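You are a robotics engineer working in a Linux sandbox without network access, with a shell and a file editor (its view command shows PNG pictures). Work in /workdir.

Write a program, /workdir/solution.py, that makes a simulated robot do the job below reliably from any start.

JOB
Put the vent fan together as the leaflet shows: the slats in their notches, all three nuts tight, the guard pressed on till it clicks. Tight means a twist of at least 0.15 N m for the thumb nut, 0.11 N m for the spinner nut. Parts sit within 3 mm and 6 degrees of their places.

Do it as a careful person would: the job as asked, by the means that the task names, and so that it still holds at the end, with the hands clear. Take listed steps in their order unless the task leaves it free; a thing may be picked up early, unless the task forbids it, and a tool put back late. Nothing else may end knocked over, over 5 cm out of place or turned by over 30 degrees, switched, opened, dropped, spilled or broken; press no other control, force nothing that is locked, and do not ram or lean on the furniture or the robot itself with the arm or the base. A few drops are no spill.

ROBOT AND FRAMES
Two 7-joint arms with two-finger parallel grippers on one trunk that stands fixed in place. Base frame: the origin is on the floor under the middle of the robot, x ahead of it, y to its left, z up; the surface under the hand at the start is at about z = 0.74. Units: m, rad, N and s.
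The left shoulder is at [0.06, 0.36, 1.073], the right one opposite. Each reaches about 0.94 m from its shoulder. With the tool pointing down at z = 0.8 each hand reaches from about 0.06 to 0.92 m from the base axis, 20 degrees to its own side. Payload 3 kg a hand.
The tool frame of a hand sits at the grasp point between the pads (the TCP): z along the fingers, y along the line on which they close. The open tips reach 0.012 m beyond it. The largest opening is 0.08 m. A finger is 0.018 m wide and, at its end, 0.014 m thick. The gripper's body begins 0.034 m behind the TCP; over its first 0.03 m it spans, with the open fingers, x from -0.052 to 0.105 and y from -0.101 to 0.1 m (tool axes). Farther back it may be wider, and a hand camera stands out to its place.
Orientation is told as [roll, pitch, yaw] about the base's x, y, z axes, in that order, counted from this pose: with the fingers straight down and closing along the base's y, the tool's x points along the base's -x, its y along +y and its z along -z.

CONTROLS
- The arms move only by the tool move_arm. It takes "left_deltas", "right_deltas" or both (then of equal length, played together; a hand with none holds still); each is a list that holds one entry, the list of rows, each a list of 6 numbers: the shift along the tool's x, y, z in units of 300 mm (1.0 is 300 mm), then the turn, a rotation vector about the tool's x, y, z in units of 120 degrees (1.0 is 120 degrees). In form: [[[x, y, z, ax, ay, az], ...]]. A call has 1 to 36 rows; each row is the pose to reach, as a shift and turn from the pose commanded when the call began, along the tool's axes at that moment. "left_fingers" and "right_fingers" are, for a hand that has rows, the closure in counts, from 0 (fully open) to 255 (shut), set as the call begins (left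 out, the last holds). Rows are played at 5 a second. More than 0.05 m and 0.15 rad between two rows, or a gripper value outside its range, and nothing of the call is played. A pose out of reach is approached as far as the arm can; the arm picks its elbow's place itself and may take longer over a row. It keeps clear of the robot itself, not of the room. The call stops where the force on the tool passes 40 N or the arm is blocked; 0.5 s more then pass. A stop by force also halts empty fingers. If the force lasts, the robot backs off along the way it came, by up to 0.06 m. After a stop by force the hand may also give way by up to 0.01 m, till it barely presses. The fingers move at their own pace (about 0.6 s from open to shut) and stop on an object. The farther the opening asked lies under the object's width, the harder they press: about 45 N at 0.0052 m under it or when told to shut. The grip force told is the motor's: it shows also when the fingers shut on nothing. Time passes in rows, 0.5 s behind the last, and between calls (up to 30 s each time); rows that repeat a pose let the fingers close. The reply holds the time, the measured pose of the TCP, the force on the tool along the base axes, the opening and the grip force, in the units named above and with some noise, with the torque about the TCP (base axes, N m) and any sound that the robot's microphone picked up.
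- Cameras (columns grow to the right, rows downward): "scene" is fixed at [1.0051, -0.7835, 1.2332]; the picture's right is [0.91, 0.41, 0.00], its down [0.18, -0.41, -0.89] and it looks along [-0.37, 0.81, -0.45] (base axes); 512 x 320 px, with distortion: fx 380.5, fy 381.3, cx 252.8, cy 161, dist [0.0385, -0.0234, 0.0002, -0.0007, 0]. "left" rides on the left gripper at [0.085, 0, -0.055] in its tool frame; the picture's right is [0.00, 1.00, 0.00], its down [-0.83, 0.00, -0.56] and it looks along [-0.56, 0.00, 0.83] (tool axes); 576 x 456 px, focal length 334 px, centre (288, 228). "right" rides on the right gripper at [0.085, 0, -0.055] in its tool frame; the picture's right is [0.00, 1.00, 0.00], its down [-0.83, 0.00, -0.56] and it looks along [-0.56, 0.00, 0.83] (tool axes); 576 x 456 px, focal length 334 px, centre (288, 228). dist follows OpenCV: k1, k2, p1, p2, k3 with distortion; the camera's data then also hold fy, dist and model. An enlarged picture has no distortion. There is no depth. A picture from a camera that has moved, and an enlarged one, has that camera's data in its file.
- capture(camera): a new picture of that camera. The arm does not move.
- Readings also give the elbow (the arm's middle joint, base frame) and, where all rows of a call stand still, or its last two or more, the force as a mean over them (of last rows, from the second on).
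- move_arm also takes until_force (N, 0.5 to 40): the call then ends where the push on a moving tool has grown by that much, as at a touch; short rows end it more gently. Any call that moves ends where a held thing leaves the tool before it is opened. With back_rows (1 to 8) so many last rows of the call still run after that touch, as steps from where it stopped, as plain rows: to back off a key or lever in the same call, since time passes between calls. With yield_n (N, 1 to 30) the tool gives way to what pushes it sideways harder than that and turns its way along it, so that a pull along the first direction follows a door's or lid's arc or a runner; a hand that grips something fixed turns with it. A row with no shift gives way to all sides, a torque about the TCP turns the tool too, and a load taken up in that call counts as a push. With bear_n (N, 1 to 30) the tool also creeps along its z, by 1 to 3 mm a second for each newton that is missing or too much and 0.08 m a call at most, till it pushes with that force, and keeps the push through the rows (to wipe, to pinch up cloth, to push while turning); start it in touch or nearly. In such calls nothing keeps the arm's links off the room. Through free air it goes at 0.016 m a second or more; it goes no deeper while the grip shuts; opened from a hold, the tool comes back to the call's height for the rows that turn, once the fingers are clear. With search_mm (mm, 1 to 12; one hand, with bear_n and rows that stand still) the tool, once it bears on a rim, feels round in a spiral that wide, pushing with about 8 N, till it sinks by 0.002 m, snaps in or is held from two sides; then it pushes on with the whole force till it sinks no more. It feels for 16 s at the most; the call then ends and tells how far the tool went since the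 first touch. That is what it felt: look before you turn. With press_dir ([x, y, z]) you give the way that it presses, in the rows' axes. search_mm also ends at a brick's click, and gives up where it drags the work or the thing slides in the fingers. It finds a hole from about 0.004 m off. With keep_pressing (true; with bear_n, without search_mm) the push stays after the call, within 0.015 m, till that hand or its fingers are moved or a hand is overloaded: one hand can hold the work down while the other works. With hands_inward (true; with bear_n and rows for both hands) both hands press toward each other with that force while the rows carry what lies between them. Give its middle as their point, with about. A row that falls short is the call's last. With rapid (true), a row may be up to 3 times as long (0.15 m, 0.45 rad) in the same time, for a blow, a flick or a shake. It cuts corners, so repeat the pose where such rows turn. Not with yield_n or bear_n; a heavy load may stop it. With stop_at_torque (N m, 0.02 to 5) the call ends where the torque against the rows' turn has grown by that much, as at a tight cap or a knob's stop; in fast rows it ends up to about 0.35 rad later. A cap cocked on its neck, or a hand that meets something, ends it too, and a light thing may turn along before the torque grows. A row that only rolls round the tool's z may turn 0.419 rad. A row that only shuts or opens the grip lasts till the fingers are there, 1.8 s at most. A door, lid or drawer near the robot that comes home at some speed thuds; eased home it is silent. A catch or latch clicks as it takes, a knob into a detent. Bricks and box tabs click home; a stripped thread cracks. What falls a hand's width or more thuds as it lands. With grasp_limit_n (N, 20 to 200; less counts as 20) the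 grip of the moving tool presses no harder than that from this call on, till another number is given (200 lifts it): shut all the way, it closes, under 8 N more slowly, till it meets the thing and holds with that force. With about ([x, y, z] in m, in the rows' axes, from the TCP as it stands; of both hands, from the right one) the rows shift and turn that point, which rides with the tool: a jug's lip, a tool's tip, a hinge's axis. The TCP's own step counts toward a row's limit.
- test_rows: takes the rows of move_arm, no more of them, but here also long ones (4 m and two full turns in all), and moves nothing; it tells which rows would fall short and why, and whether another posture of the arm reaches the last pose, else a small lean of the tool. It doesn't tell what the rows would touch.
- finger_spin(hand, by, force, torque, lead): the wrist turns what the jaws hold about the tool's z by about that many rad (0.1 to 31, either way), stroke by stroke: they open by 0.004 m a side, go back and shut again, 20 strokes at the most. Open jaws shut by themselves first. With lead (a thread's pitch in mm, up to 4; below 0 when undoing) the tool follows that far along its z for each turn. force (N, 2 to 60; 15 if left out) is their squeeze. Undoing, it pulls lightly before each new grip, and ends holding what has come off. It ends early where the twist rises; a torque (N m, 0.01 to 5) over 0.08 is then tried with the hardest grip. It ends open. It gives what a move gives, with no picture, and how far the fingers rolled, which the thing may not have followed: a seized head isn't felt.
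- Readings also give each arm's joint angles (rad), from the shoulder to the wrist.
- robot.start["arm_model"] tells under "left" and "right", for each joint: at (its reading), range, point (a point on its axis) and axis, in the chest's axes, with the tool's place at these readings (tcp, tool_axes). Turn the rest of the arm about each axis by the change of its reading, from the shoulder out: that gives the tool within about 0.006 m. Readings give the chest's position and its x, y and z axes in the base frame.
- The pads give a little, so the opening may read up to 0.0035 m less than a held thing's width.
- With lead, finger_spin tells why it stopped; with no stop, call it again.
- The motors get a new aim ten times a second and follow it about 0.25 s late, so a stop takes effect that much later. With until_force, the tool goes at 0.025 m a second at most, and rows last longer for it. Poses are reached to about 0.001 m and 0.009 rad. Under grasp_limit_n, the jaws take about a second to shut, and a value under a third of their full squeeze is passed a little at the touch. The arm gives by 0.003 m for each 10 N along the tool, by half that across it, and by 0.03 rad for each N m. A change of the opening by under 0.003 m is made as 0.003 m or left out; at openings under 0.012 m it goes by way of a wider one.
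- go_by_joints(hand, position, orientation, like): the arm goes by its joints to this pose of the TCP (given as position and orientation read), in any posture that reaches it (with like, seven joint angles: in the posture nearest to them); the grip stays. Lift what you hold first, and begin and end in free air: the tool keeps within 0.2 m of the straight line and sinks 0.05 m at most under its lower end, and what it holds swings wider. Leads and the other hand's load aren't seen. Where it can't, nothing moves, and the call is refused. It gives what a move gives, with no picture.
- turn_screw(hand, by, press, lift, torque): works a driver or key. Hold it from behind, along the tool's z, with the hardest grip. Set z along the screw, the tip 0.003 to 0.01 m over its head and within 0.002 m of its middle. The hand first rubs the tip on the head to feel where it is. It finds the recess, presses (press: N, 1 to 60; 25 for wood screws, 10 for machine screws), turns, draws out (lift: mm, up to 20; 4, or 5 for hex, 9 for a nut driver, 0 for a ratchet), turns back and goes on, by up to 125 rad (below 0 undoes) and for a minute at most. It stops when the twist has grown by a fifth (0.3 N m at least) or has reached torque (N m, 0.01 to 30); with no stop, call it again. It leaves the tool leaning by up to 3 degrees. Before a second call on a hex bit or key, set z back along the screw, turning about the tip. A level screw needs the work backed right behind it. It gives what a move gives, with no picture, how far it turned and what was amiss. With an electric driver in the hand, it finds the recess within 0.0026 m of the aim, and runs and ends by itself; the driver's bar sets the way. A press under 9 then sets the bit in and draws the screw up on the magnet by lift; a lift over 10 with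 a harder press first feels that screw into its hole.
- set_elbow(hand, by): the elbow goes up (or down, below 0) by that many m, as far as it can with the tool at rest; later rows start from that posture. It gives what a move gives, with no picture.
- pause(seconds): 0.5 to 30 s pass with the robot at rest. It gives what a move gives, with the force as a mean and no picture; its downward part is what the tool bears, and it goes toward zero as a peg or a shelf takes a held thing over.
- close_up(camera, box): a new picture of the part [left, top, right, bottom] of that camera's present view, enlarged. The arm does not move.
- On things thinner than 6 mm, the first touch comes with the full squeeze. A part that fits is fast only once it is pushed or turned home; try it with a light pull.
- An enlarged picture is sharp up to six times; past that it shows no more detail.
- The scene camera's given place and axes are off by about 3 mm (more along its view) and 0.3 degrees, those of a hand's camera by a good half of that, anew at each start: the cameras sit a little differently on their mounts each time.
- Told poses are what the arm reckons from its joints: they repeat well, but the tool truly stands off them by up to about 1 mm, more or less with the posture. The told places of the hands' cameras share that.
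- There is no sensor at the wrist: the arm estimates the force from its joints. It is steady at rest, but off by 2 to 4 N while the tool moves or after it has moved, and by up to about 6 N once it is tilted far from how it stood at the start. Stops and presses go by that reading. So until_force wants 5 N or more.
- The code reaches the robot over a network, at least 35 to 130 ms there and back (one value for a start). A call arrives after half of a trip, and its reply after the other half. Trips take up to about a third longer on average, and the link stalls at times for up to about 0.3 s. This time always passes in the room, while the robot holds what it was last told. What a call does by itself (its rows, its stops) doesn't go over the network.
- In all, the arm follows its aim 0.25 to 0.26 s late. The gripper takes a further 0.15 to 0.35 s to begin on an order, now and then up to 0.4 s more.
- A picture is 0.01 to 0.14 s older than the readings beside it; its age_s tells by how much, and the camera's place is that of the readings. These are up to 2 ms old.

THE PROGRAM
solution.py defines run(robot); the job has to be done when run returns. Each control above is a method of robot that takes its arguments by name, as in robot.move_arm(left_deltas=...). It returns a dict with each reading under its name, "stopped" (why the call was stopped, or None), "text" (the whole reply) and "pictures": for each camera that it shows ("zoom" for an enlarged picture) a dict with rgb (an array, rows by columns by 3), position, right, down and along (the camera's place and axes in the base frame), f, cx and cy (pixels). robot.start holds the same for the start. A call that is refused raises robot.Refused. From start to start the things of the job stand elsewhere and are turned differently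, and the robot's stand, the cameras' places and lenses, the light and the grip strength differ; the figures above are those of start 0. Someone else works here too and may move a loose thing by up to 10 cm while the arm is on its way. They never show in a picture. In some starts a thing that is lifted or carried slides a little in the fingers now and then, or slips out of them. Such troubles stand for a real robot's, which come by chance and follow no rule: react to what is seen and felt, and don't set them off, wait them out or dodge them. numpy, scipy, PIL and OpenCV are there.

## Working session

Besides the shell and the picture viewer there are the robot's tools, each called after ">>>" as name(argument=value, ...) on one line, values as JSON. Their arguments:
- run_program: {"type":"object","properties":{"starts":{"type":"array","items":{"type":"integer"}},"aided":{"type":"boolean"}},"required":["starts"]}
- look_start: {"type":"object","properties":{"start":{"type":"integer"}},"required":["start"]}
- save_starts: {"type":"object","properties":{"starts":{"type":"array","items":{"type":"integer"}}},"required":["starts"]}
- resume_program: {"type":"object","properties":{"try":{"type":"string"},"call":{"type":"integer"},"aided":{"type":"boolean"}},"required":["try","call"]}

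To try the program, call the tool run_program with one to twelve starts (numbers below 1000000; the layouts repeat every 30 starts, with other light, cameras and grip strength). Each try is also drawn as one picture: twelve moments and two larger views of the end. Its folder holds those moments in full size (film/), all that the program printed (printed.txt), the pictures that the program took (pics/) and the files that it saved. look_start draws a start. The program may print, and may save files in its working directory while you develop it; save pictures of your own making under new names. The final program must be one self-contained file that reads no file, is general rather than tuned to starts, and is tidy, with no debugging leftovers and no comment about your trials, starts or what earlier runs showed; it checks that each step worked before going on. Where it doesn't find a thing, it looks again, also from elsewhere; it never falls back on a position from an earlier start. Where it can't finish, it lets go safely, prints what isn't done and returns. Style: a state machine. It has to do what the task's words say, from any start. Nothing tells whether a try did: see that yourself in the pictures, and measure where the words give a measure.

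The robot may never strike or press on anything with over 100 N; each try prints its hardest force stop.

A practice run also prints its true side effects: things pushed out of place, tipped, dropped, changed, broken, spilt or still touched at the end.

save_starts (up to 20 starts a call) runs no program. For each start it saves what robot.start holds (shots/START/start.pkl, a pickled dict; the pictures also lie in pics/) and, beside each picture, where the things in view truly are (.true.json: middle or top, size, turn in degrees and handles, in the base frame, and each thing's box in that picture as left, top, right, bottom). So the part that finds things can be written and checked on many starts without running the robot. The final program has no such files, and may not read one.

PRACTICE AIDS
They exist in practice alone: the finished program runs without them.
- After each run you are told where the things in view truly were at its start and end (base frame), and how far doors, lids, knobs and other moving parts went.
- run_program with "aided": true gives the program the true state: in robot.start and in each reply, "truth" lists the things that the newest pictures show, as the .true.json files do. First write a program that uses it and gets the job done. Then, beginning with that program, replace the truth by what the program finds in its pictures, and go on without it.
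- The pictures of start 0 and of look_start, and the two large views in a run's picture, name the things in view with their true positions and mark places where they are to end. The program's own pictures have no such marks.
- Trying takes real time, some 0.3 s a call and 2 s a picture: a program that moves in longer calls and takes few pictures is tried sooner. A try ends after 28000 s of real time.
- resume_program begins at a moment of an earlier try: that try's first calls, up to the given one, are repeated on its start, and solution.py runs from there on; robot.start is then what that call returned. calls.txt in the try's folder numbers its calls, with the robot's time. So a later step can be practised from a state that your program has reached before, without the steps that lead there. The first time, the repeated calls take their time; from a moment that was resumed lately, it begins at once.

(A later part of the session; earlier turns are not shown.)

```bash
cd /workdir && cat src/p1_geometry.py src/p2_shapes.py src/p3_vision.py
```

```text
from collections import Counter
from dataclasses import dataclass

import cv2
import numpy as np
from scipy.spatial.transform import Rotation

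MM = 0.001
DEG = np.pi / 180


# ---------------------------------------------------------------- geometry

def pose_of(place=(0, 0, 0), axes=np.eye(3)):
    pose = np.eye(4)
    pose[:3, :3], pose[:3, 3] = axes, place
    return pose


def spin(vector):
    return Rotation.from_rotvec(vector).as_matrix()


def upright(x, y, z, yaw=0.0):
    return pose_of((x, y, z), spin([0, 0, yaw]))


def raised(pose, rise):
    return pose_of((0, 0, rise)) @ pose


def at_height(pose, z):
    return raised(pose, z - pose[2, 3])


def carry(pose, points):
    return np.asarray(points, float) @ pose[:3, :3].T + pose[:3, 3]


def shifted(pose, x=0.0, y=0.0, z=0.0):
    """The pose moved along its own axes."""
    return pose @ pose_of((x, y, z))


def inverse(pose):
    return np.linalg.inv(pose)


def yaw_of(pose):
    return np.arctan2(pose[1, 0], pose[0, 0])


def tilt_of(pose):
    return np.arccos(np.clip(pose[2, 2], -1, 1))


def levelled(pose):
    return upright(*pose[:3, 3], yaw_of(pose))


def wrap(angle, period=2 * np.pi):
    return (angle + period / 2) % period - period / 2


def apart(one, other):
    """The level distance between two poses."""
    return np.linalg.norm(one[:2, 3] - other[:2, 3])


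def step_between(one, other):
    """The shift and the rotation vector that lead from one pose to another, in the first one's axes."""
    step = inverse(one) @ other
    return np.r_[step[:3, 3], Rotation.from_matrix(step[:3, :3]).as_rotvec()]


def gap(one, other):
    """The distance and the angle between two poses."""
    return np.linalg.norm(step_between(one, other).reshape(2, 3), axis=1)


def ring(radius, z, count=12):
    turn = np.linspace(0, 2 * np.pi, count, endpoint=False)
    return np.c_[radius * np.cos(turn), radius * np.sin(turn), np.full(count, z)]


class Shape:
    """A thing's model, given in mm: its sharp edges, its solid bodies and some coloured spots.

    period is the turn after which it looks the same (0 for a round thing).
    """

    def __init__(self, spacing, period=2 * np.pi):
        self.spacing, self.period = spacing, period
        self.points, self.tangents, self.walls = np.zeros((0, 3)), np.zeros((0, 3)), np.zeros(0)
        self.posts, self.boxes, self.tubes, self.spots = [], [], [], []

    def _add(self, points, tangents, wall=0):
        self.points = np.vstack([self.points, points * MM])
        self.tangents = np.vstack([self.tangents, np.broadcast_to(tangents, points.shape)])
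        self.walls = np.r_[self.walls, np.full(len(points), wall * MM)]

    def line(self, start, end, wall=0):
        """wall is the height of an upright face below the line that looks to its right."""
        start, end = np.array(start, float), np.array(end, float)
        length = np.linalg.norm(end - start)
        count = max(2, round(length / self.spacing))
        self._add(start + np.outer((np.arange(count) + 0.5) / count, end - start), (end - start) / length, wall)

    def rectangle(self, x0, x1, y0, y1, z, wall=0):
        corners = [(x0, y0, z), (x1, y0, z), (x1, y1, z), (x0, y1, z)]
        for i in range(4):
            self.line(corners[i - 1], corners[i], wall)

    def circle(self, radius, z, x=0.0, y=0.0):
        unit = ring(1, 0, max(16, round(2 * np.pi * radius / self.spacing)))
        self._add(radius * unit + (x, y, z), np.cross((0, 0, 1), unit))

    def post(self, radius, z0, z1):
        """An upright cylinder about the origin, seen by its two flanks."""
        self.posts.append((radius * MM, np.arange(z0, z1, self.spacing) * MM))

    def box(self, x0, x1, y0, y1, z0, z1):
        self.boxes.append(np.sort([[x0, y0, z0], [x1, y1, z1]], axis=0) * MM)

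    def tube(self, outer, z0, z1, inner=0.0, x=0.0, y=0.0):
        self.tubes.append(np.array([outer, inner, z0, z1, x, y]) * MM)

    def paint(self, colour, points):
        self.spots.append((colour, np.array(points, float) * MM))

    def outline(self, eye):
        """Points on the edges as the eye sees them, and the edges' directions there.

        A wall that is seen nearly edge-on shows its foot, not its top.
        """
        rays = eye - self.points
        breadth = self.walls * (np.cross(self.tangents, (0, 0, 1)) * rays).sum(1) / np.linalg.norm(rays, axis=1)
        sunk = np.outer(self.walls * (breadth > 0) * (breadth < 3.5 * MM), (0, 0, 1))
        points, tangents = [self.points - sunk], [self.tangents]
        aside = np.cross((0, 0, 1), eye) / np.linalg.norm(eye[:2])
        for radius, heights in self.posts:
            for side in (-1, 1):
                points.append(side * radius * aside + np.outer(heights, (0, 0, 1)))
                tangents.append(np.tile((0, 0, 1), (len(heights), 1)))
        return np.vstack(points), np.vstack(tangents)

    def hides(self, eye, points, grow):
        """Which of the points the bodies, grown by a margin, hide from the eye (all in the thing's axes)."""
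        rays = points - eye
        rays[np.abs(rays) < 1e-9] = 1e-9
        hidden = np.zeros(len(points), bool)
        for low, high in self.boxes:
            ends = np.sort([(low - grow - eye) / rays, (high + grow - eye) / rays], axis=0)
            hidden |= np.maximum(ends[0].max(1), 0) < np.minimum(ends[1].min(1), 1)
        for outer, inner, z0, z1, x, y in self.tubes:
            ends = np.sort([(z0 - grow - eye[2]) / rays[:, 2], (z1 + grow - eye[2]) / rays[:, 2]], axis=0)
            first, last = np.maximum(ends[0], 0), np.minimum(ends[1], 1)
            start, flat = eye[:2] - (x, y), rays[:, :2]
            nearest = np.clip(-(flat @ start) / (flat ** 2).sum(1), first, last)
            reach = [np.linalg.norm(start + flat * t[:, None], axis=1) for t in (nearest, first, last)]
            hidden |= (first < last) & (reach[0] < outer + grow) & (np.maximum(*reach[1:]) > inner - grow)
        return hidden


# ---------------------------------------------------------------- the things
# A part's origin is the middle of its underside. A hand's axes are the base's when it points down at yaw 0.

TABLE, TRAY_FLOOR, TRAY_RIM = 0.74, 0.744, 0.754
LEAFLET_SLOPE = 1.75

# In the frame's axes, in mm: the notches' x, the studs' x and -y, and the heights at which the parts sit.
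NOTCHES = (32, 4, -24, -52)
STUD = 66
SLAT_SEAT, HOUSING_SEAT, NUT_SEAT, WHEEL_SEAT, SPINNER_SEAT, GUARD_SEAT = 6, 16, 20, 56, 78, 74


def finger_shape(opening):
    shape = Shape(0.5)
    for side in (-1, 1):
        pad = side * opening / MM / 2
        shape.box(-9, 9, pad, pad + side * 14, -9, 6)
        shape.box(-10.5, 10.5, pad + side * 8, pad + side * 22, 4, 14)
        shape.box(-11, 11, pad + side * 10, pad + side * 28, 14, 40)
    return shape


def pad_shape():
    """The edges of the fully open fingers' pads."""
    shape = Shape(0.5)
    for side in (-1, 1):
        for x, z in ((-8.8, -8.77), (-8.8, 6.12), (8.8, 6.14)):
            shape.line((x, side * 42, z), (x, side * 47.5, z))
        shape.line((-8.8, side * 49.44, -7), (-8.8, side * 49.44, 5))
    return shape


def frame_shape():
    """x points to the label."""
    shape = Shape(2.0)
    shape.rectangle(-80, 80, -80, 80, 16, wall=16)
    shape.rectangle(63.7, 75.5, -30, 30, 16.35)
    for side in (-1, 1):
        shape.line((side * 58.5, -54, 16), (side * 58.5, 54, 16))
        for x in NOTCHES:
            shape.line((x + 6, side * 56, 16), (x + 22, side * 56, 16))
            shape.line((x - 3, side * 65.3, 16), (x + 3, side * 65.3, 16))
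        shape.box(side * 58.5, side * 80, -80, 80, 0, 16)
        shape.box(-80, 80, side * 65.5, side * 80, 0, 16)
        shape.tube(2.5, 16, 30, x=side * STUD, y=-side * STUD)
    shape.paint("white", [(x, y, 16) for x in (-70, -35, 0, 35) for y in (-73, 73)] + [(-70, 0, 16)])
    shape.paint("red", [(x, y, 16) for x in (66, 70, 73) for y in (-27, -15, 0, 15, 27)])
    return shape


def stud_shape():
    """A stud above the housing's plate."""
    shape = Shape(0.4, 0)
    shape.post(2.45, 2.5, 9)
    return shape


def slat_shape():
    """x runs along the ridge, y to the flap's free edge."""
    shape = Shape(1.5)
    shape.rectangle(-55, 55, -3.8, 3.8, 9)
    shape.line((-55, 22.2, 1.5), (55, 22.2, 1.5))
    for side in (-1, 1):
        shape.line((side * 55, 6, 1.5), (side * 55, 22, 1.5))
        shape.line((side * 55, 6, 0), (side * 55, 22, 0))
    shape.box(-55, 55, -3.8, 3.8, 0, 9)
    shape.box(-55, 55, 0, 22, 0, 1.5)
    shape.box(-64, 64, -2.7, 2.7, 2, 7)
    shape.paint("grey", [(x, y, z) for x in (-48, -24, 0, 24, 48) for y, z in ((0, 9), (17, 1.5))])
    return shape


def tube_shape(lift):
    """The housing's tube on its plate."""
    shape = Shape(2.0, np.pi / 2)
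    shape.circle(55.5, lift + 66)
    shape.circle(52, lift + 66)
    shape.box(-77, 77, -77, 77, lift, lift + 4)
    shape.tube(55.5, lift, lift + 66, inner=52)
    shape.paint("white", [(x * a, y * b, lift + 4) for x, y in ((70, 40), (40, 70)) for a in (-1, 1) for b in (-1, 1)])
    return shape


def housing_shape():
    """Without its holes, which alone tell its corners apart."""
    shape = tube_shape(0)
    shape.rectangle(-77.1, 77.1, -77.1, 77.1, 4, wall=4)
    shape.circle(19.1, 40.5)
    shape.circle(2, 72)
    shape.tube(21, 0, 39)
    shape.tube(3, 0, 71)
    return shape


def holes_shape():
    shape = Shape(1.0, np.pi)
    for side in (-1, 1):
        shape.circle(3.75, 4, x=side * STUD, y=-side * STUD)
    return shape


def case_shape():
    """The frame with the housing on it."""
    shape = tube_shape(16)
    shape.rectangle(-80, 80, -80, 80, 16, wall=16)
    return shape


def nut_shape():
    shape = Shape(1.0, 0)
    shape.circle(11.4, 16.7)
    shape.circle(3.4, 17)
    shape.circle(11.4, 5)
    shape.tube(11.4, 5, 16.7)
    shape.paint("black", ring(7, 16.7, 8))
    return shape


def wheel_shape():
    shape = Shape(1.5, 0)
    shape.circle(15.85, 21.6)
    shape.circle(3.55, 21.3)
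    shape.tube(15.8, 0, 21.3)
    shape.tube(48, 0, 14)
    shape.paint("teal", ring(10, 21.6, 8))
    return shape


def spinner_shape():
    shape = Shape(1.0, 0)
    shape.circle(10, 16.8)
    shape.circle(11.7, 13)
    shape.circle(11.6, 2)
    shape.tube(11.6, 2, 13)
    shape.tube(10, 0, 16.8)
    shape.paint("orange", ring(7, 16.8, 8))
    return shape


def guard_shape(lift=0, period=0):
    shape = Shape(2.0, period)
    for radius, z in ((60, 11.3), (50.7, 11.3), (15.9, 41.6), (60, 0)):
        shape.circle(radius, lift + z)
    shape.tube(60, lift, lift + 11.3, inner=56)
    shape.tube(15.9, lift + 28, lift + 41.6)
    shape.paint("white", ring(55, lift + 11.3))
    shape.paint("white", ring(9, lift + 41.6, 6))
    return shape


def fan_shape():
    """The finished fan."""
    shape = guard_shape(GUARD_SEAT, np.pi / 2)
    shape.rectangle(-80, 80, -80, 80, 16, wall=16)
    shape.tube(55.5, 16, 82)
    return shape


PADS, FRAME, BARE_STUD, SLAT = pad_shape(), frame_shape(), stud_shape(), slat_shape()
HOUSING, HOLES, CASE, FAN = housing_shape(), holes_shape(), case_shape(), fan_shape()
NUT, WHEEL, SPINNER, GUARD = nut_shape(), wheel_shape(), spinner_shape(), guard_shape()


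# ---------------------------------------------------------------- seeing

ALONG = np.array([85.0, 0.0, -125.0]) / np.hypot(85.0, 125.0)
MOUNT = pose_of((-0.085, 0.0, 0.055), np.c_[(0, 1, 0), np.cross(ALONG, (0, 1, 0)), ALONG])
CHROMA_GAIN = 2.0
FAINTEST_EDGE = 0.012
CELL = 2 * MM
DIRECTIONS = 12
ASKEW = (0.01, 0.01, 0.01, 0.3, 0.3, 0.1)


def ramp(value, none, full):
    return np.clip((value - none) / (full - none), 0, 1)


class View:
    """A hand camera's picture with the poses of hand and camera."""

    def __init__(self, picture, place, opening, mount):
        told = np.c_[picture["right"], picture["down"], picture["along"]]
        self.hand = pose_of(place, Rotation.from_matrix(told @ MOUNT[:3, :3].T).as_matrix())
        self.camera = self.hand @ mount
        self.focal, self.centre = picture["f"], np.array([picture["cx"], picture["cy"]]) - 0.5
        self.rgb = np.asarray(picture["rgb"])[..., :3]
        self.fingers = finger_shape(opening)
        self.colours = self.colour_maps()
        light = self.rgb.astype(np.float32)
        grey = light.mean(2, keepdims=True)
        self.tones = cv2.GaussianBlur(grey + CHROMA_GAIN * cv2.GaussianBlur(light - grey, (0, 0), 0.7), (0, 0), 0.7)

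    def project(self, points):
        local = carry(inverse(self.camera), points)
        depth = np.maximum(local[..., 2:], 1e-3)
        return self.focal * local[..., :2] / depth + self.centre, depth[..., 0]

    def contains(self, pixels, border=3):
        return ((pixels > border) & (pixels < np.array(self.rgb.shape[1::-1]) - 1 - border)).all(-1)

    def sees(self, points, others=()):
        """Which points lie in the picture, clear of the fingers and of other (shape, pose) pairs."""
        seen = self.contains(self.project(points)[0])
        for shape, pose in [(self.fingers, self.hand), *others]:
            back = inverse(pose)
            seen &= ~shape.hides(carry(back, self.camera[:3, 3]), carry(back, points), 0.7 * MM)
        return seen

    @staticmethod
    def sample(image, pixels):
        pixels = pixels.astype(np.float32)
        return cv2.remap(image, pixels[..., 0], pixels[..., 1], cv2.INTER_LINEAR, borderMode=cv2.BORDER_REPLICATE)

    def colour_maps(self):
        """How well each pixel has each colour, from 0 to 1."""
        red, green, blue = np.moveaxis(cv2.GaussianBlur(self.rgb.astype(np.float32), (0, 0), 0.7), 2, 0)
        light = (red + green + blue) / 3 + 10
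        warmth, tint = (red - blue) / light / 0.03, (green - (red + blue) / 2) / light / 0.03
        neutral = ramp(np.abs(tint), 3.5, 2)
        return {"green": ramp(tint, 2.5, 4.5) * ramp(warmth, -11, -7),
                "teal": ramp(tint, 2, 4) * ramp(warmth, -4, -8),
                "orange": ramp(tint, -5, -3) * ramp(warmth, 12, 18),
                "red": ramp(tint, -1.5, -4),
                "grey": neutral * ramp(warmth, 8, 4) * ramp(light, 50, 90),
                "white": neutral * ramp(warmth, 10, 6) * ramp(light, 100, 150),
                "black": neutral * ramp(light, 160, 120)}

    def painted(self, shape, pose, others=()):
        """How well the thing's coloured spots are borne out; those out of sight don't count."""
        match = 1.0
        for colour, spots in shape.spots:
            points = carry(pose, spots)
            seen = self.sees(points, others) & ~shape.hides(carry(inverse(pose), self.camera[:3, 3]), spots, -1 * MM)
            if seen.any():
                match = min(match, self.sample(self.colours[colour], self.project(points[seen])[0][None]).mean())
        return match

    def flatten(self, image, xs, ys, z):
        """The image as a map of the level plane at height z, and where it covers that plane."""
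        pixels = self.project(np.stack(np.broadcast_arrays(xs[:, None], ys[None], z), -1))[0]
        return self.sample(image, pixels), self.contains(pixels)

    def edge_maps(self, xs, ys, z):
        """For each direction, how clearly an edge runs across it on the level plane at height z."""
        tones, covered = self.flatten(self.tones, xs, ys, z)
        along_x, along_y = np.gradient(cv2.GaussianBlur(tones, (0, 0), 0.6), axis=(0, 1))
        doubled = ((along_x + 1j * along_y) ** 2).mean(2)
        strength = covered * ramp(np.sqrt(np.abs(doubled)) / (tones.mean(2) + 25), 0.008, 0.04)
        doubled /= np.abs(doubled) + 1e-6
        turns = np.exp(-2j * np.pi * np.arange(DIRECTIONS) / DIRECTIONS)
        return [cv2.dilate(np.float32(strength * ramp((doubled * turn).real, 0.4, 0.9)), None) for turn in turns]

    def edges(self, shape, pose, reach, others=()):
        """Looks across each visible model edge, up to reach (m) either way, for the picture's edge."""
        eye = carry(inverse(pose), self.camera[:3, 3])
        outline, tangents = shape.outline(eye)
        points = carry(pose, outline)
        keep = self.sees(points, others) & ~shape.hides(eye, outline, -0.15 * MM)
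        if not keep.any():
            return None
        points = points[keep]
        pixels, depth = self.project(points)
        along = self.project(points + 1e-4 * tangents[keep] @ pose[:3, :3].T)[0] - pixels
        along /= np.linalg.norm(along, axis=1, keepdims=True) + 1e-12
        across = along[:, ::-1] * (-1, 1)
        scale = self.focal / depth
        span = np.maximum(reach * scale, 2.0)
        steps = np.arange(-np.ceil(span.max()) - 1.5, np.ceil(span.max()) + 1.6, 0.5)
        lines = pixels[:, None] + steps[None, :, None] * across[:, None]
        width = np.clip(0.3 * shape.spacing * MM * scale, 0.7, 3.0)[:, None, None] * along[:, None]
        profile = sum(self.sample(self.tones, lines + side * width) for side in (-1, 0, 1)) / 3
        slope = np.linalg.norm(profile[:, 2:] - profile[:, :-2], axis=2) / np.sqrt(3)
        before, here, after, steps = slope[:, :-2], slope[:, 1:-1], slope[:, 2:], steps[2:-2]
        contrast = here / (profile[:, 2:-2].mean(2) + 25)
        peaks = (here >= before) & (here > after) & (contrast > FAINTEST_EDGE) & (np.abs(steps) <= span[:, None])
        merit = peaks * np.sqrt(np.minimum(contrast, 0.25)) * np.exp(-(steps / span[:, None]) ** 2)
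        rows, best = np.arange(len(points)), merit.argmax(1)
        before, here, after = before[rows, best], here[rows, best], after[rows, best]
        offset = steps[best] + 0.25 * (after - before) / np.maximum(2 * here - before - after, 1e-6)
        weight = peaks[rows, best] * np.minimum(contrast[rows, best] / 0.06, 1.0)
        weight = weight / (1 + (offset / np.maximum(0.35 * span, 0.8)) ** 2)
        # How the offset, in pixels, changes as the point moves.
        local = np.c_[across, -(across * (pixels - self.centre)).sum(1) / self.focal] * scale[:, None]
        return {"points": points, "offset": offset, "weight": weight, "scale": scale, "keep": keep,
                "found": peaks[rows, best], "gain": local @ self.camera[:3, :3].T}


def fit(shape, guess, views, spread, reach=3 * MM, others=(), prior=None):
    """Moves a pose till the model's edges lie on the pictures' edges.

    spread gives how far the pose may lie off the prior: shifts along and turns about the base's axes.
    Returns the pose and the share of the model's visible edges that the pictures bear out.
    """
    pose, prior = guess.copy(), guess if prior is None else prior
    stiffness = 1 / np.square(spread)
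    for span in np.r_[np.geomspace(reach, 0.4 * MM, 7), [0.4 * MM] * 2]:
        error = np.r_[prior[:3, 3] - pose[:3, 3], Rotation.from_matrix(prior[:3, :3] @ pose[:3, :3].T).as_rotvec()]
        normal, pull, hits = np.diag(stiffness), stiffness * error, []
        for view in views:
            edges = view.edges(shape, pose, span, others)
            if edges is None:
                continue
            rows = np.c_[edges["gain"], np.cross(edges["points"] - pose[:3, 3], edges["gain"])]
            weight = edges["weight"] / (1 + (0.25 * MM * edges["scale"]) ** 2)
            normal = normal + rows.T @ (rows * weight[:, None])
            pull = pull + rows.T @ (weight * edges["offset"])
            hits.extend(edges["found"] & (np.abs(edges["offset"]) < np.maximum(0.35 * MM * edges["scale"], 0.8)))
        if len(hits) < 12:
            return guess, 0.0
        step = np.linalg.solve(normal, pull)
        pose = pose_of(pose[:3, 3] + step[:3], spin(step[3:]) @ pose[:3, :3])
    return pose, float(np.mean(hits))


def candidates(shape, view, centre, radius, floor, count):
    """Rough poses of an upright thing about a place, the likeliest first."""
    extent = np.linalg.norm(shape.points[:, :2], axis=1).max()
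    margin, size = int(extent / CELL) + 2, 2 * int(radius / CELL) + 1
    axis = (np.arange(2 * (size + 2 * margin)) / 2 - size // 2 - margin) * CELL
    xs, ys = centre[0] + axis, centre[1] + axis
    chosen = np.linspace(0, len(shape.points) - 1, 70).astype(int)
    points, tangents = shape.points[chosen], shape.tangents[chosen]
    heights = np.round(points[:, 2] / MM)
    edges = {z: [m[::2, ::2].copy() for m in view.edge_maps(xs, ys, floor + z * MM)] for z in set(heights)}
    paints = [np.multiply(*view.flatten(view.colours[colour], xs[::2], ys[::2], floor + spots[:, 2].mean()))
              for colour, spots in shape.spots]

    def mean_at(maps, places):
        cells = np.round(places[:, :2] / CELL).astype(int) + margin
        return sum(m[i:i + size, j:j + size] for m, (i, j) in zip(maps, cells)) / len(cells)

    best, best_yaw = np.zeros((size, size), np.float32), np.zeros((size, size))
    for yaw in np.arange(0, max(shape.period, 1e-6), 1.5 * CELL / extent):
        turn = upright(0, 0, 0, yaw)
        across = np.arctan2(tangents[:, 1], tangents[:, 0]) + yaw + np.pi / 2
        bins = np.round(across / np.pi * DIRECTIONS).astype(int) % DIRECTIONS
        score = mean_at([edges[z][b] for z, b in zip(heights, bins)], carry(turn, points))
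        for paint, (_, spots) in zip(paints, shape.spots):
            score *= 0.2 + 0.8 * np.minimum(mean_at([paint] * len(spots), carry(turn, spots)) / 0.7, 1)
        best_yaw[score > best] = yaw
        best = np.maximum(best, score)
    poses = []
    while len(poses) < count and best.max() > 0.25:
        i, j = np.unravel_index(best.argmax(), best.shape)
        poses.append(upright(xs[2 * (i + margin)], ys[2 * (j + margin)], floor, best_yaw[i, j]))
        best[max(i - 3, 0):i + 4, max(j - 3, 0):j + 4] = 0
    return poses


def lying(shape, rise=0.1 * MM):
    """The spread for fit of a thing that lies level."""
    return 0.01, 0.01, rise, 1e-6, 1e-6, 0.1 if shape.period else 1e-6


def best_of(shape, views, fits, least, spacing):
    """Those (pose, support) pairs that have the thing's colours and no better one beside them, the best first."""
    found = []
    for pose, support in sorted(fits, key=lambda pair: -pair[1]):
        if support > least and all(gap(pose, other)[0] > spacing for other, _ in found):
            if max(view.painted(shape, pose) for view in views) > 0.4:
                found.append((pose, support))
    return found


def find(shape, view, centre, radius, floor, count=4):
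    """The upright things of this shape about a place, as (pose, support), the best borne out first."""
    fits = [fit(shape, guess, [view], lying(shape)) for guess in candidates(shape, view, centre, radius, floor, count)]
    return best_of(shape, [view], fits, 0.5, 20 * MM)


def find_askew(shape, views, centre, radius, floors):
    """Like find, for things that may be tilted and lie at any of these heights; it takes views from two places."""
    leans = [pose_of(axes=spin(turn)) for turn in np.r_[[(0, 0, 0)], ring(12 * DEG, 0, 4)]]
    guesses = [guess for floor in floors for view in views for guess in candidates(shape, view, centre, radius, floor, 3)]
    rough = [fit(shape, guess, views, ASKEW, 5 * MM) for guess in guesses]
    fits = [fit(shape, pose @ lean, views, ASKEW, 5 * MM) for pose, _ in best_of(shape, views, rough, 0.2, 5 * MM)[:8]
            for lean in leans]
    return best_of(shape, views, rough + fits, 0.6, 15 * MM)


def find_tray(view):
    """The corners of the green tray nearest the middle of the view, or None."""
    xs, ys = np.arange(0.3, 1.0, CELL), view.hand[1, 3] + np.arange(-0.4, 0.4, CELL)
    green = np.multiply(*view.flatten(view.colours["green"], xs, ys, TRAY_RIM)) > 0.5
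    patches = cv2.morphologyEx(np.uint8(green), cv2.MORPH_OPEN, np.ones((2, 2)))
    outlines = [cv2.convexHull(c) for c in cv2.findContours(patches, cv2.RETR_EXTERNAL, cv2.CHAIN_APPROX_SIMPLE)[0]]
    largest = max(outlines, key=cv2.contourArea, default=None)
    if largest is None or not 0.055 < cv2.contourArea(largest) * CELL ** 2 < 0.095:
        return None
    return cv2.boxPoints(cv2.minAreaRect(largest))[:, ::-1] * CELL + (xs[0], ys[0])


def find_leaflet(views, limit):
    """A pose on the leaflet's foot, facing forward: the foremost long white edge behind a limit; or None."""
    xs, ys = np.arange(0.25, limit + 0.05, MM), np.arange(-0.45, 0.45, MM)
    edges = np.max([view.edge_maps(xs, ys, TABLE)[0] * view.flatten(view.colours["white"], xs - 3 * MM, ys, TABLE)[0]
                    for view in views], axis=0)
    edges[xs > limit] = 0
    slants = np.arange(-0.15, 0.15, 0.005)
    lengths = np.array([View.sample(edges, np.stack(np.broadcast_arrays(
        np.arange(len(ys)), np.arange(len(xs))[:, None] - slant * ys / MM), -1)).sum(1) * MM for slant in slants])
    long = np.flatnonzero(lengths.max(0) > 0.22)
    if not len(long):
        return None
    lengths[:, :max(long[-1] - 8, 0)] = 0
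    slant, row = np.unravel_index(lengths.argmax(), lengths.shape)
    return upright(xs[row], 0, TABLE, slants[slant])


def find_mount(view):
    """How the camera sits on the hand, from where it sees the fully open fingers; and the support."""
    view.fingers = Shape(1)
    shifts = [MOUNT[:3, :3] @ (0, down, along) for down in (-2, 0, 2) for along in (-7, -3.5, 0, 3.5, 7)]
    fits = [fit(PADS, view.hand @ pose_of(shift * MM), [view], [3 * MM] * 3 + [0.0025] * 3, prior=view.hand)
            for shift in shifts]
    hand, support = max(fits, key=lambda pair: pair[1])
    return inverse(hand) @ view.camera, support
```

>>> run_program(starts=[0,1,2,4,5,6], aided=true)

```text
start 0: the program crashed; ended at 727 s after 562 calls; force stops 0; side effects: vf rotor is still touched; picture: runs/026_start0/film.png
truly, at the start (base frame, m): louvre frame middle [0.644, -0.014, 0.755], turned 90.0 degrees; louvre slat middle [0.711, 0.174, 0.749], turned -178.0 degrees; louvre slat middle [0.71, 0.229, 0.749], turned -178.0 degrees; louvre slat middle [0.708, 0.284, 0.749], turned -178.0 degrees; louvre slat middle [0.707, 0.339, 0.749], turned -178.0 degrees; motor housing middle [0.592, -0.295, 0.78], turned 90.0 degrees; fan wheel middle [0.559, 0.321, 0.755], turned 92.0 degrees; thumb nut middle [0.725, -0.37, 0.752], turned 90.0 degrees; thumb nut middle [0.725, -0.3, 0.752], turned 90.0 degrees; spinner nut middle [0.725, -0.225, 0.753], turned 90.0 degrees; finger guard middle [0.563, 0.193, 0.765], turned 92.0 degrees; fan leaflet middle [0.372, -0.037, 0.873], turned 89.0 degrees; fan housing tray middle [0.64, -0.295, 0.747], turned 90.0 degrees; slat tray middle [0.641, 0.255, 0.747], turned 92.0 degrees
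truly, at the end (base frame, m): louvre frame middle [0.605, -0.028, 0.755], turned -136.0 degrees; motor housing middle [0.606, -0.027, 0.792], turned -136.0 degrees; fan wheel middle [0.559, 0.321, 0.755], turned 92.0 degrees; thumb nut middle [0.604, -0.122, 0.768], turned 107.0 degrees; spinner nut middle [0.725, -0.225, 0.753], turned 90.0 degrees; finger guard middle [0.563, 0.193, 0.765], turned 92.0 degrees; slat tray middle [0.641, 0.255, 0.747], turned 92.0 degrees; fan housing tray middle [0.64, -0.295, 0.747], turned 90.0 degrees; fan leaflet middle [0.372, -0.037, 0.873], turned 89.0 degrees
Traceback (most recent call last):
  File "solution.py", line 1387, in run
    try: _run(_Logged(robot))
         ~~~~^^^^^^^^^^^^^^^^
  File "solution.py", line 1321, in run
    state = getattr(job, state)()
  File "solution.py", line 1393, in g
    _log('==', name); return f(self, *a, **k)
                             ~^^^^^^^^^^^^^^^
  File "solution.py", line 1235, in wheel
    self.set_down(arm, raised(self.over_tube(WHEEL_PART, 0), WHEEL_SEAT * MM), 36 * MM, 2.5 * MM)
                              ~~~~~~~~~~~~~~^^^^^^^^^^^^^^^
  File "solution.py", line 1223, in over_tube
    self.bring(arm, self.turned_for(at_height(self.work, OVER_TUBE), yaw))
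    ~~~~~~~~~~^^^^^^^^^^^^^^^^^^^^^^^^^^^^^^^^^^^^^^^^^^^^^^^^^^^^^^^^^^^^
  File "solution.py", line 908, in bring
    corners += [at_height(goal, corners[-1][2, 3])] * (apart(goal, self.work) > BERTH)
               ~~~~~~~~~~~~~~~~~~~~~~~~~~~~~~~~~~~~~^~~~~~~~~~~~~~~~~~~~~~~~~~~~~~~~~~
TypeError: can't multiply sequence by non-int of type 'numpy.bool'

start 1: the program crashed; ended at 738 s after 564 calls; force stops 0; side effects: vf rotor is still touched; picture: runs/026_start1/film.png
truly, at the start (base frame, m): louvre frame middle [0.667, 0.037, 0.755], turned 96.0 degrees; louvre slat middle [0.758, 0.202, 0.749], turned 180.0 degrees; louvre slat middle [0.758, 0.257, 0.749], turned 180.0 degrees; louvre slat middle [0.758, 0.312, 0.749], turned 180.0 degrees; louvre slat middle [0.758, 0.367, 0.749], turned 180.0 degrees; motor housing middle [0.642, -0.245, 0.78], turned 90.0 degrees; fan wheel middle [0.61, 0.353, 0.755], turned 90.0 degrees; thumb nut middle [0.775, -0.32, 0.752], turned 90.0 degrees; thumb nut middle [0.775, -0.25, 0.752], turned 90.0 degrees; spinner nut middle [0.775, -0.175, 0.753], turned 90.0 degrees; finger guard middle [0.61, 0.225, 0.765], turned 90.0 degrees; fan leaflet middle [0.428, 0.026, 0.873], turned 90.0 degrees; fan housing tray middle [0.69, -0.245, 0.747], turned 90.0 degrees; slat tray middle [0.69, 0.285, 0.747], turned 90.0 degrees
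truly, at the end (base frame, m): louvre frame middle [0.663, 0.019, 0.755], turned -136.0 degrees; motor housing middle [0.663, 0.019, 0.792], turned -136.0 degrees; fan wheel middle [0.61, 0.353, 0.755], turned 90.0 degrees; thumb nut middle [0.661, -0.075, 0.768], turned 101.0 degrees; thumb nut middle [0.664, 0.112, 0.768], turned -80.0 degrees; spinner nut middle [0.775, -0.175, 0.753], turned 90.0 degrees; finger guard middle [0.61, 0.225, 0.765], turned 90.0 degrees; slat tray middle [0.69, 0.285, 0.747], turned 90.0 degrees; fan housing tray middle [0.69, -0.245, 0.747], turned 90.0 degrees; fan leaflet middle [0.428, 0.026, 0.873], turned 90.0 degrees
Traceback (most recent call last):
  File "solution.py", line 1387, in run
    try: _run(_Logged(robot))
         ~~~~^^^^^^^^^^^^^^^^
  File "solution.py", line 1321, in run
    state = getattr(job, state)()
  File "solution.py", line 1393, in g
    _log('==', name); return f(self, *a, **k)
                             ~^^^^^^^^^^^^^^^
  File "solution.py", line 1235, in wheel
    self.set_down(arm, raised(self.over_tube(WHEEL_PART, 0), WHEEL_SEAT * MM), 36 * MM, 2.5 * MM)
                              ~~~~~~~~~~~~~~^^^^^^^^^^^^^^^
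  File "solution.py", line 1223, in over_tube
    self.bring(arm, self.turned_for(at_height(self.work, OVER_TUBE), yaw))
    ~~~~~~~~~~^^^^^^^^^^^^^^^^^^^^^^^^^^^^^^^^^^^^^^^^^^^^^^^^^^^^^^^^^^^^
  File "solution.py", line 908, in bring
    corners += [at_height(goal, corners[-1][2, 3])] * (apart(goal, self.work) > BERTH)
               ~~~~~~~~~~~~~~~~~~~~~~~~~~~~~~~~~~~~~^~~~~~~~~~~~~~~~~~~~~~~~~~~~~~~~~~
TypeError: can't multiply sequence by non-int of type 'numpy.bool'

start 2: the program ran to its end; ended at 296 s after 220 calls; force stops 0; side effects: none; picture: runs/026_start2/film.png
truly, at the start (base frame, m): louvre frame middle [0.61, 0.02, 0.755], turned 90.0 degrees; louvre slat middle [0.657, 0.194, 0.749], turned 175.0 degrees; louvre slat middle [0.661, 0.249, 0.749], turned 175.0 degrees; louvre slat middle [0.666, 0.304, 0.749], turned 175.0 degrees; louvre slat middle [0.67, 0.359, 0.749], turned 175.0 degrees; motor housing middle [0.542, -0.245, 0.78], turned 90.0 degrees; fan wheel middle [0.522, 0.357, 0.755], turned 85.0 degrees; thumb nut middle [0.675, -0.32, 0.752], turned 90.0 degrees; thumb nut middle [0.675, -0.25, 0.752], turned 90.0 degrees; spinner nut middle [0.675, -0.175, 0.753], turned 90.0 degrees; finger guard middle [0.511, 0.229, 0.765], turned 85.0 degrees; slat tray middle [0.596, 0.282, 0.747], turned 85.0 degrees; fan housing tray middle [0.59, -0.245, 0.747], turned 90.0 degrees; fan leaflet middle [0.309, -0.007, 0.873], turned 90.0 degrees
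truly, at the end (base frame, m): louvre frame middle [0.539, 0.009, 0.755], turned 45.0 degrees; louvre slat middle [0.633, 0.362, 0.749], turned 175.0 degrees; louvre slat middle [0.547, -0.001, 0.751], turned 45.0 degrees; louvre slat middle [0.529, 0.019, 0.751], turned 45.0 degrees; louvre slat middle [0.494, 0.024, 0.756], turned 44.0 degrees; motor housing middle [0.542, -0.245, 0.78], turned 90.0 degrees; fan wheel middle [0.522, 0.357, 0.755], turned 85.0 degrees; thumb nut middle [0.675, -0.32, 0.752], turned 90.0 degrees; thumb nut middle [0.675, -0.25, 0.752], turned 90.0 degrees; spinner nut middle [0.675, -0.175, 0.753], turned 90.0 degrees; finger guard middle [0.511, 0.23, 0.765], turned 85.0 degrees; slat tray middle [0.596, 0.283, 0.747], turned 85.0 degrees; fan housing tray middle [0.59, -0.245, 0.747], turned 90.0 degrees
slats: the slat doesn't lie in its notches
retrieve: the left arm was stopped: stopped in row 2 (left hand): the held thing left the tool; the commanded pose is now the measured one
retrieve: the slat has moved
retrieve: the fingers met something at the slat
retrieve: the slat has moved
retrieve: the fingers missed the slat
retrieve: the fingers missed the slat
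retrieve: the slat has moved
retrieve: the fingers met something at the slat
Not done: slats and what follows.

start 4: the program crashed; ended at 738 s after 570 calls; force stops 0; side effects: vf rotor is still touched; picture: runs/026_start4/film.png
truly, at the start (base frame, m): louvre frame middle [0.592, -0.058, 0.755], turned 102.0 degrees; louvre slat middle [0.662, 0.115, 0.749], turned 178.0 degrees; louvre slat middle [0.664, 0.17, 0.749], turned 178.0 degrees; louvre slat middle [0.666, 0.225, 0.749], turned 178.0 degrees; louvre slat middle [0.668, 0.28, 0.749], turned 178.0 degrees; motor housing middle [0.532, -0.378, 0.78], turned 92.0 degrees; fan wheel middle [0.519, 0.271, 0.755], turned 88.0 degrees; thumb nut middle [0.668, -0.447, 0.752], turned 92.0 degrees; thumb nut middle [0.665, -0.378, 0.752], turned 92.0 degrees; spinner nut middle [0.662, -0.303, 0.753], turned 92.0 degrees; finger guard middle [0.515, 0.143, 0.765], turned 88.0 degrees; fan housing tray middle [0.58, -0.376, 0.747], turned 92.0 degrees; fan leaflet middle [0.318, -0.09, 0.873], turned 91.0 degrees; slat tray middle [0.597, 0.2, 0.747], turned 88.0 degrees
truly, at the end (base frame, m): louvre frame middle [0.549, -0.086, 0.755], turned -135.0 degrees; motor housing middle [0.549, -0.086, 0.792], turned -136.0 degrees; fan wheel middle [0.519, 0.27, 0.755], turned 88.0 degrees; thumb nut middle [0.548, -0.18, 0.768], turned 100.0 degrees; thumb nut middle [0.549, 0.007, 0.768], turned -80.0 degrees; spinner nut middle [0.662, -0.303, 0.753], turned 92.0 degrees; finger guard middle [0.515, 0.143, 0.765], turned 88.0 degrees; slat tray middle [0.597, 0.2, 0.747], turned 88.0 degrees; fan housing tray middle [0.58, -0.376, 0.747], turned 92.0 degrees; fan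 leaflet middle [0.318, -0.09, 0.873], turned 91.0 degrees
Traceback (most recent call last):
  File "solution.py", line 1387, in run
    try: _run(_Logged(robot))
         ~~~~^^^^^^^^^^^^^^^^
  File "solution.py", line 1321, in run
    state = getattr(job, state)()
  File "solution.py", line 1393, in g
    _log('==', name); return f(self, *a, **k)
                             ~^^^^^^^^^^^^^^^
  File "solution.py", line 1235, in wheel
    self.set_down(arm, raised(self.over_tube(WHEEL_PART, 0), WHEEL_SEAT * MM), 36 * MM, 2.5 * MM)
                              ~~~~~~~~~~~~~~^^^^^^^^^^^^^^^
  File "solution.py", line 1223, in over_tube
    self.bring(arm, self.turned_for(at_height(self.work, OVER_TUBE), yaw))
    ~~~~~~~~~~^^^^^^^^^^^^^^^^^^^^^^^^^^^^^^^^^^^^^^^^^^^^^^^^^^^^^^^^^^^^
  File "solution.py", line 908, in bring
    corners += [at_height(goal, corners[-1][2, 3])] * (apart(goal, self.work) > BERTH)
               ~~~~~~~~~~~~~~~~~~~~~~~~~~~~~~~~~~~~~^~~~~~~~~~~~~~~~~~~~~~~~~~~~~~~~~~
TypeError: can't multiply sequence by non-int of type 'numpy.bool'

start 5: the program crashed; ended at 751 s after 594 calls; force stops 0; side effects: vf rotor is still touched; picture: runs/026_start5/film.png
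truly, at the start (base frame, m): louvre frame middle [0.646, 0.097, 0.755], turned 94.0 degrees; louvre slat middle [0.733, 0.261, 0.749], turned -176.0 degrees; louvre slat middle [0.729, 0.316, 0.749], turned -176.0 degrees; louvre slat middle [0.725, 0.371, 0.749], turned -176.0 degrees; louvre slat middle [0.721, 0.425, 0.749], turned -176.0 degrees; motor housing middle [0.582, -0.199, 0.78], turned 90.0 degrees; fan wheel middle [0.575, 0.4, 0.755], turned 94.0 degrees; thumb nut middle [0.716, -0.274, 0.752], turned 90.0 degrees; thumb nut middle [0.715, -0.204, 0.752], turned 90.0 degrees; spinner nut middle [0.715, -0.129, 0.753], turned 90.0 degrees; finger guard middle [0.584, 0.273, 0.765], turned 94.0 degrees; slat tray middle [0.66, 0.338, 0.747], turned 94.0 degrees; fan housing tray middle [0.63, -0.199, 0.747], turned 90.0 degrees; fan leaflet middle [0.374, 0.038, 0.873], turned 90.0 degrees
truly, at the end (base frame, m): louvre frame middle [0.606, 0.062, 0.755], turned -136.0 degrees; motor housing middle [0.605, 0.063, 0.792], turned -136.0 degrees; fan wheel middle [0.575, 0.4, 0.755], turned 94.0 degrees; thumb nut middle [0.604, -0.032, 0.768], turned 106.0 degrees; thumb nut middle [0.607, 0.155, 0.768], turned -80.0 degrees; spinner nut middle [0.715, -0.129, 0.753], turned 90.0 degrees; finger guard middle [0.584, 0.273, 0.765], turned 94.0 degrees; slat tray middle [0.66, 0.338, 0.747], turned 94.0 degrees; fan housing tray middle [0.63, -0.199, 0.747], turned 90.0 degrees; fan leaflet middle [0.374, 0.038, 0.873], turned 90.0 degrees
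Traceback (most recent call last):
  File "solution.py", line 1387, in run
    try: _run(_Logged(robot))
         ~~~~^^^^^^^^^^^^^^^^
  File "solution.py", line 1321, in run
    state = getattr(job, state)()
  File "solution.py", line 1393, in g
    _log('==', name); return f(self, *a, **k)
                             ~^^^^^^^^^^^^^^^
  File "solution.py", line 1235, in wheel
    self.set_down(arm, raised(self.over_tube(WHEEL_PART, 0), WHEEL_SEAT * MM), 36 * MM, 2.5 * MM)
                              ~~~~~~~~~~~~~~^^^^^^^^^^^^^^^
  File "solution.py", line 1223, in over_tube
    self.bring(arm, self.turned_for(at_height(self.work, OVER_TUBE), yaw))
    ~~~~~~~~~~^^^^^^^^^^^^^^^^^^^^^^^^^^^^^^^^^^^^^^^^^^^^^^^^^^^^^^^^^^^^
  File "solution.py", line 908, in bring
    corners += [at_height(goal, corners[-1][2, 3])] * (apart(goal, self.work) > BERTH)
               ~~~~~~~~~~~~~~~~~~~~~~~~~~~~~~~~~~~~~^~~~~~~~~~~~~~~~~~~~~~~~~~~~~~~~~~
TypeError: can't multiply sequence by non-int of type 'numpy.bool'

start 6: the program crashed; ended at 787 s after 599 calls; force stops 0; side effects: vf rotor is still touched; picture: runs/026_start6/film.png
truly, at the start (base frame, m): louvre frame middle [0.602, -0.059, 0.755], turned 95.0 degrees; louvre slat middle [0.658, 0.102, 0.749], turned 180.0 degrees; louvre slat middle [0.658, 0.157, 0.749], turned 180.0 degrees; louvre slat middle [0.658, 0.212, 0.749], turned 180.0 degrees; louvre slat middle [0.658, 0.267, 0.749], turned 180.0 degrees; motor housing middle [0.536, -0.352, 0.78], turned 89.0 degrees; fan wheel middle [0.51, 0.253, 0.755], turned 90.0 degrees; thumb nut middle [0.667, -0.43, 0.752], turned 89.0 degrees; thumb nut middle [0.669, -0.36, 0.752], turned 89.0 degrees; spinner nut middle [0.671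, -0.285, 0.753], turned 89.0 degrees; finger guard middle [0.51, 0.125, 0.765], turned 90.0 degrees; slat tray middle [0.59, 0.185, 0.747], turned 90.0 degrees; fan leaflet middle [0.316, -0.191, 0.873], turned 88.0 degrees; fan housing tray middle [0.584, -0.353, 0.747], turned 89.0 degrees
truly, at the end (base frame, m): louvre frame middle [0.551, -0.087, 0.755], turned -136.0 degrees; motor housing middle [0.551, -0.086, 0.792], turned -136.0 degrees; fan wheel middle [0.51, 0.253, 0.755], turned 90.0 degrees; thumb nut middle [0.549, -0.18, 0.768], turned 96.0 degrees; spinner nut middle [0.671, -0.285, 0.753], turned 89.0 degrees; finger guard middle [0.51, 0.125, 0.765], turned 90.0 degrees; slat tray middle [0.59, 0.185, 0.747], turned 90.0 degrees; fan housing tray middle [0.584, -0.353, 0.747], turned 89.0 degrees; fan leaflet middle [0.316, -0.191, 0.873], turned 88.0 degrees
housing: the housing doesn't go into its place
Traceback (most recent call last):
  File "solution.py", line 1387, in run
    try: _run(_Logged(robot))
         ~~~~^^^^^^^^^^^^^^^^
  File "solution.py", line 1321, in run
    state = getattr(job, state)()
  File "solution.py", line 1393, in g
    _log('==', name); return f(self, *a, **k)
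                             ~^^^^^^^^^^^^^^^
  File "solution.py", line 1235, in wheel
    self.set_down(arm, raised(self.over_tube(WHEEL_PART, 0), WHEEL_SEAT * MM), 36 * MM, 2.5 * MM)
                              ~~~~~~~~~~~~~~^^^^^^^^^^^^^^^
  File "solution.py", line 1223, in over_tube
    self.bring(arm, self.turned_for(at_height(self.work, OVER_TUBE), yaw))
    ~~~~~~~~~~^^^^^^^^^^^^^^^^^^^^^^^^^^^^^^^^^^^^^^^^^^^^^^^^^^^^^^^^^^^^
  File "solution.py", line 908, in bring
    corners += [at_height(goal, corners[-1][2, 3])] * (apart(goal, self.work) > BERTH)
               ~~~~~~~~~~~~~~~~~~~~~~~~~~~~~~~~~~~~~^~~~~~~~~~~~~~~~~~~~~~~~~~~~~~~~~~
TypeError: can't multiply sequence by non-int of type 'numpy.bool'
```

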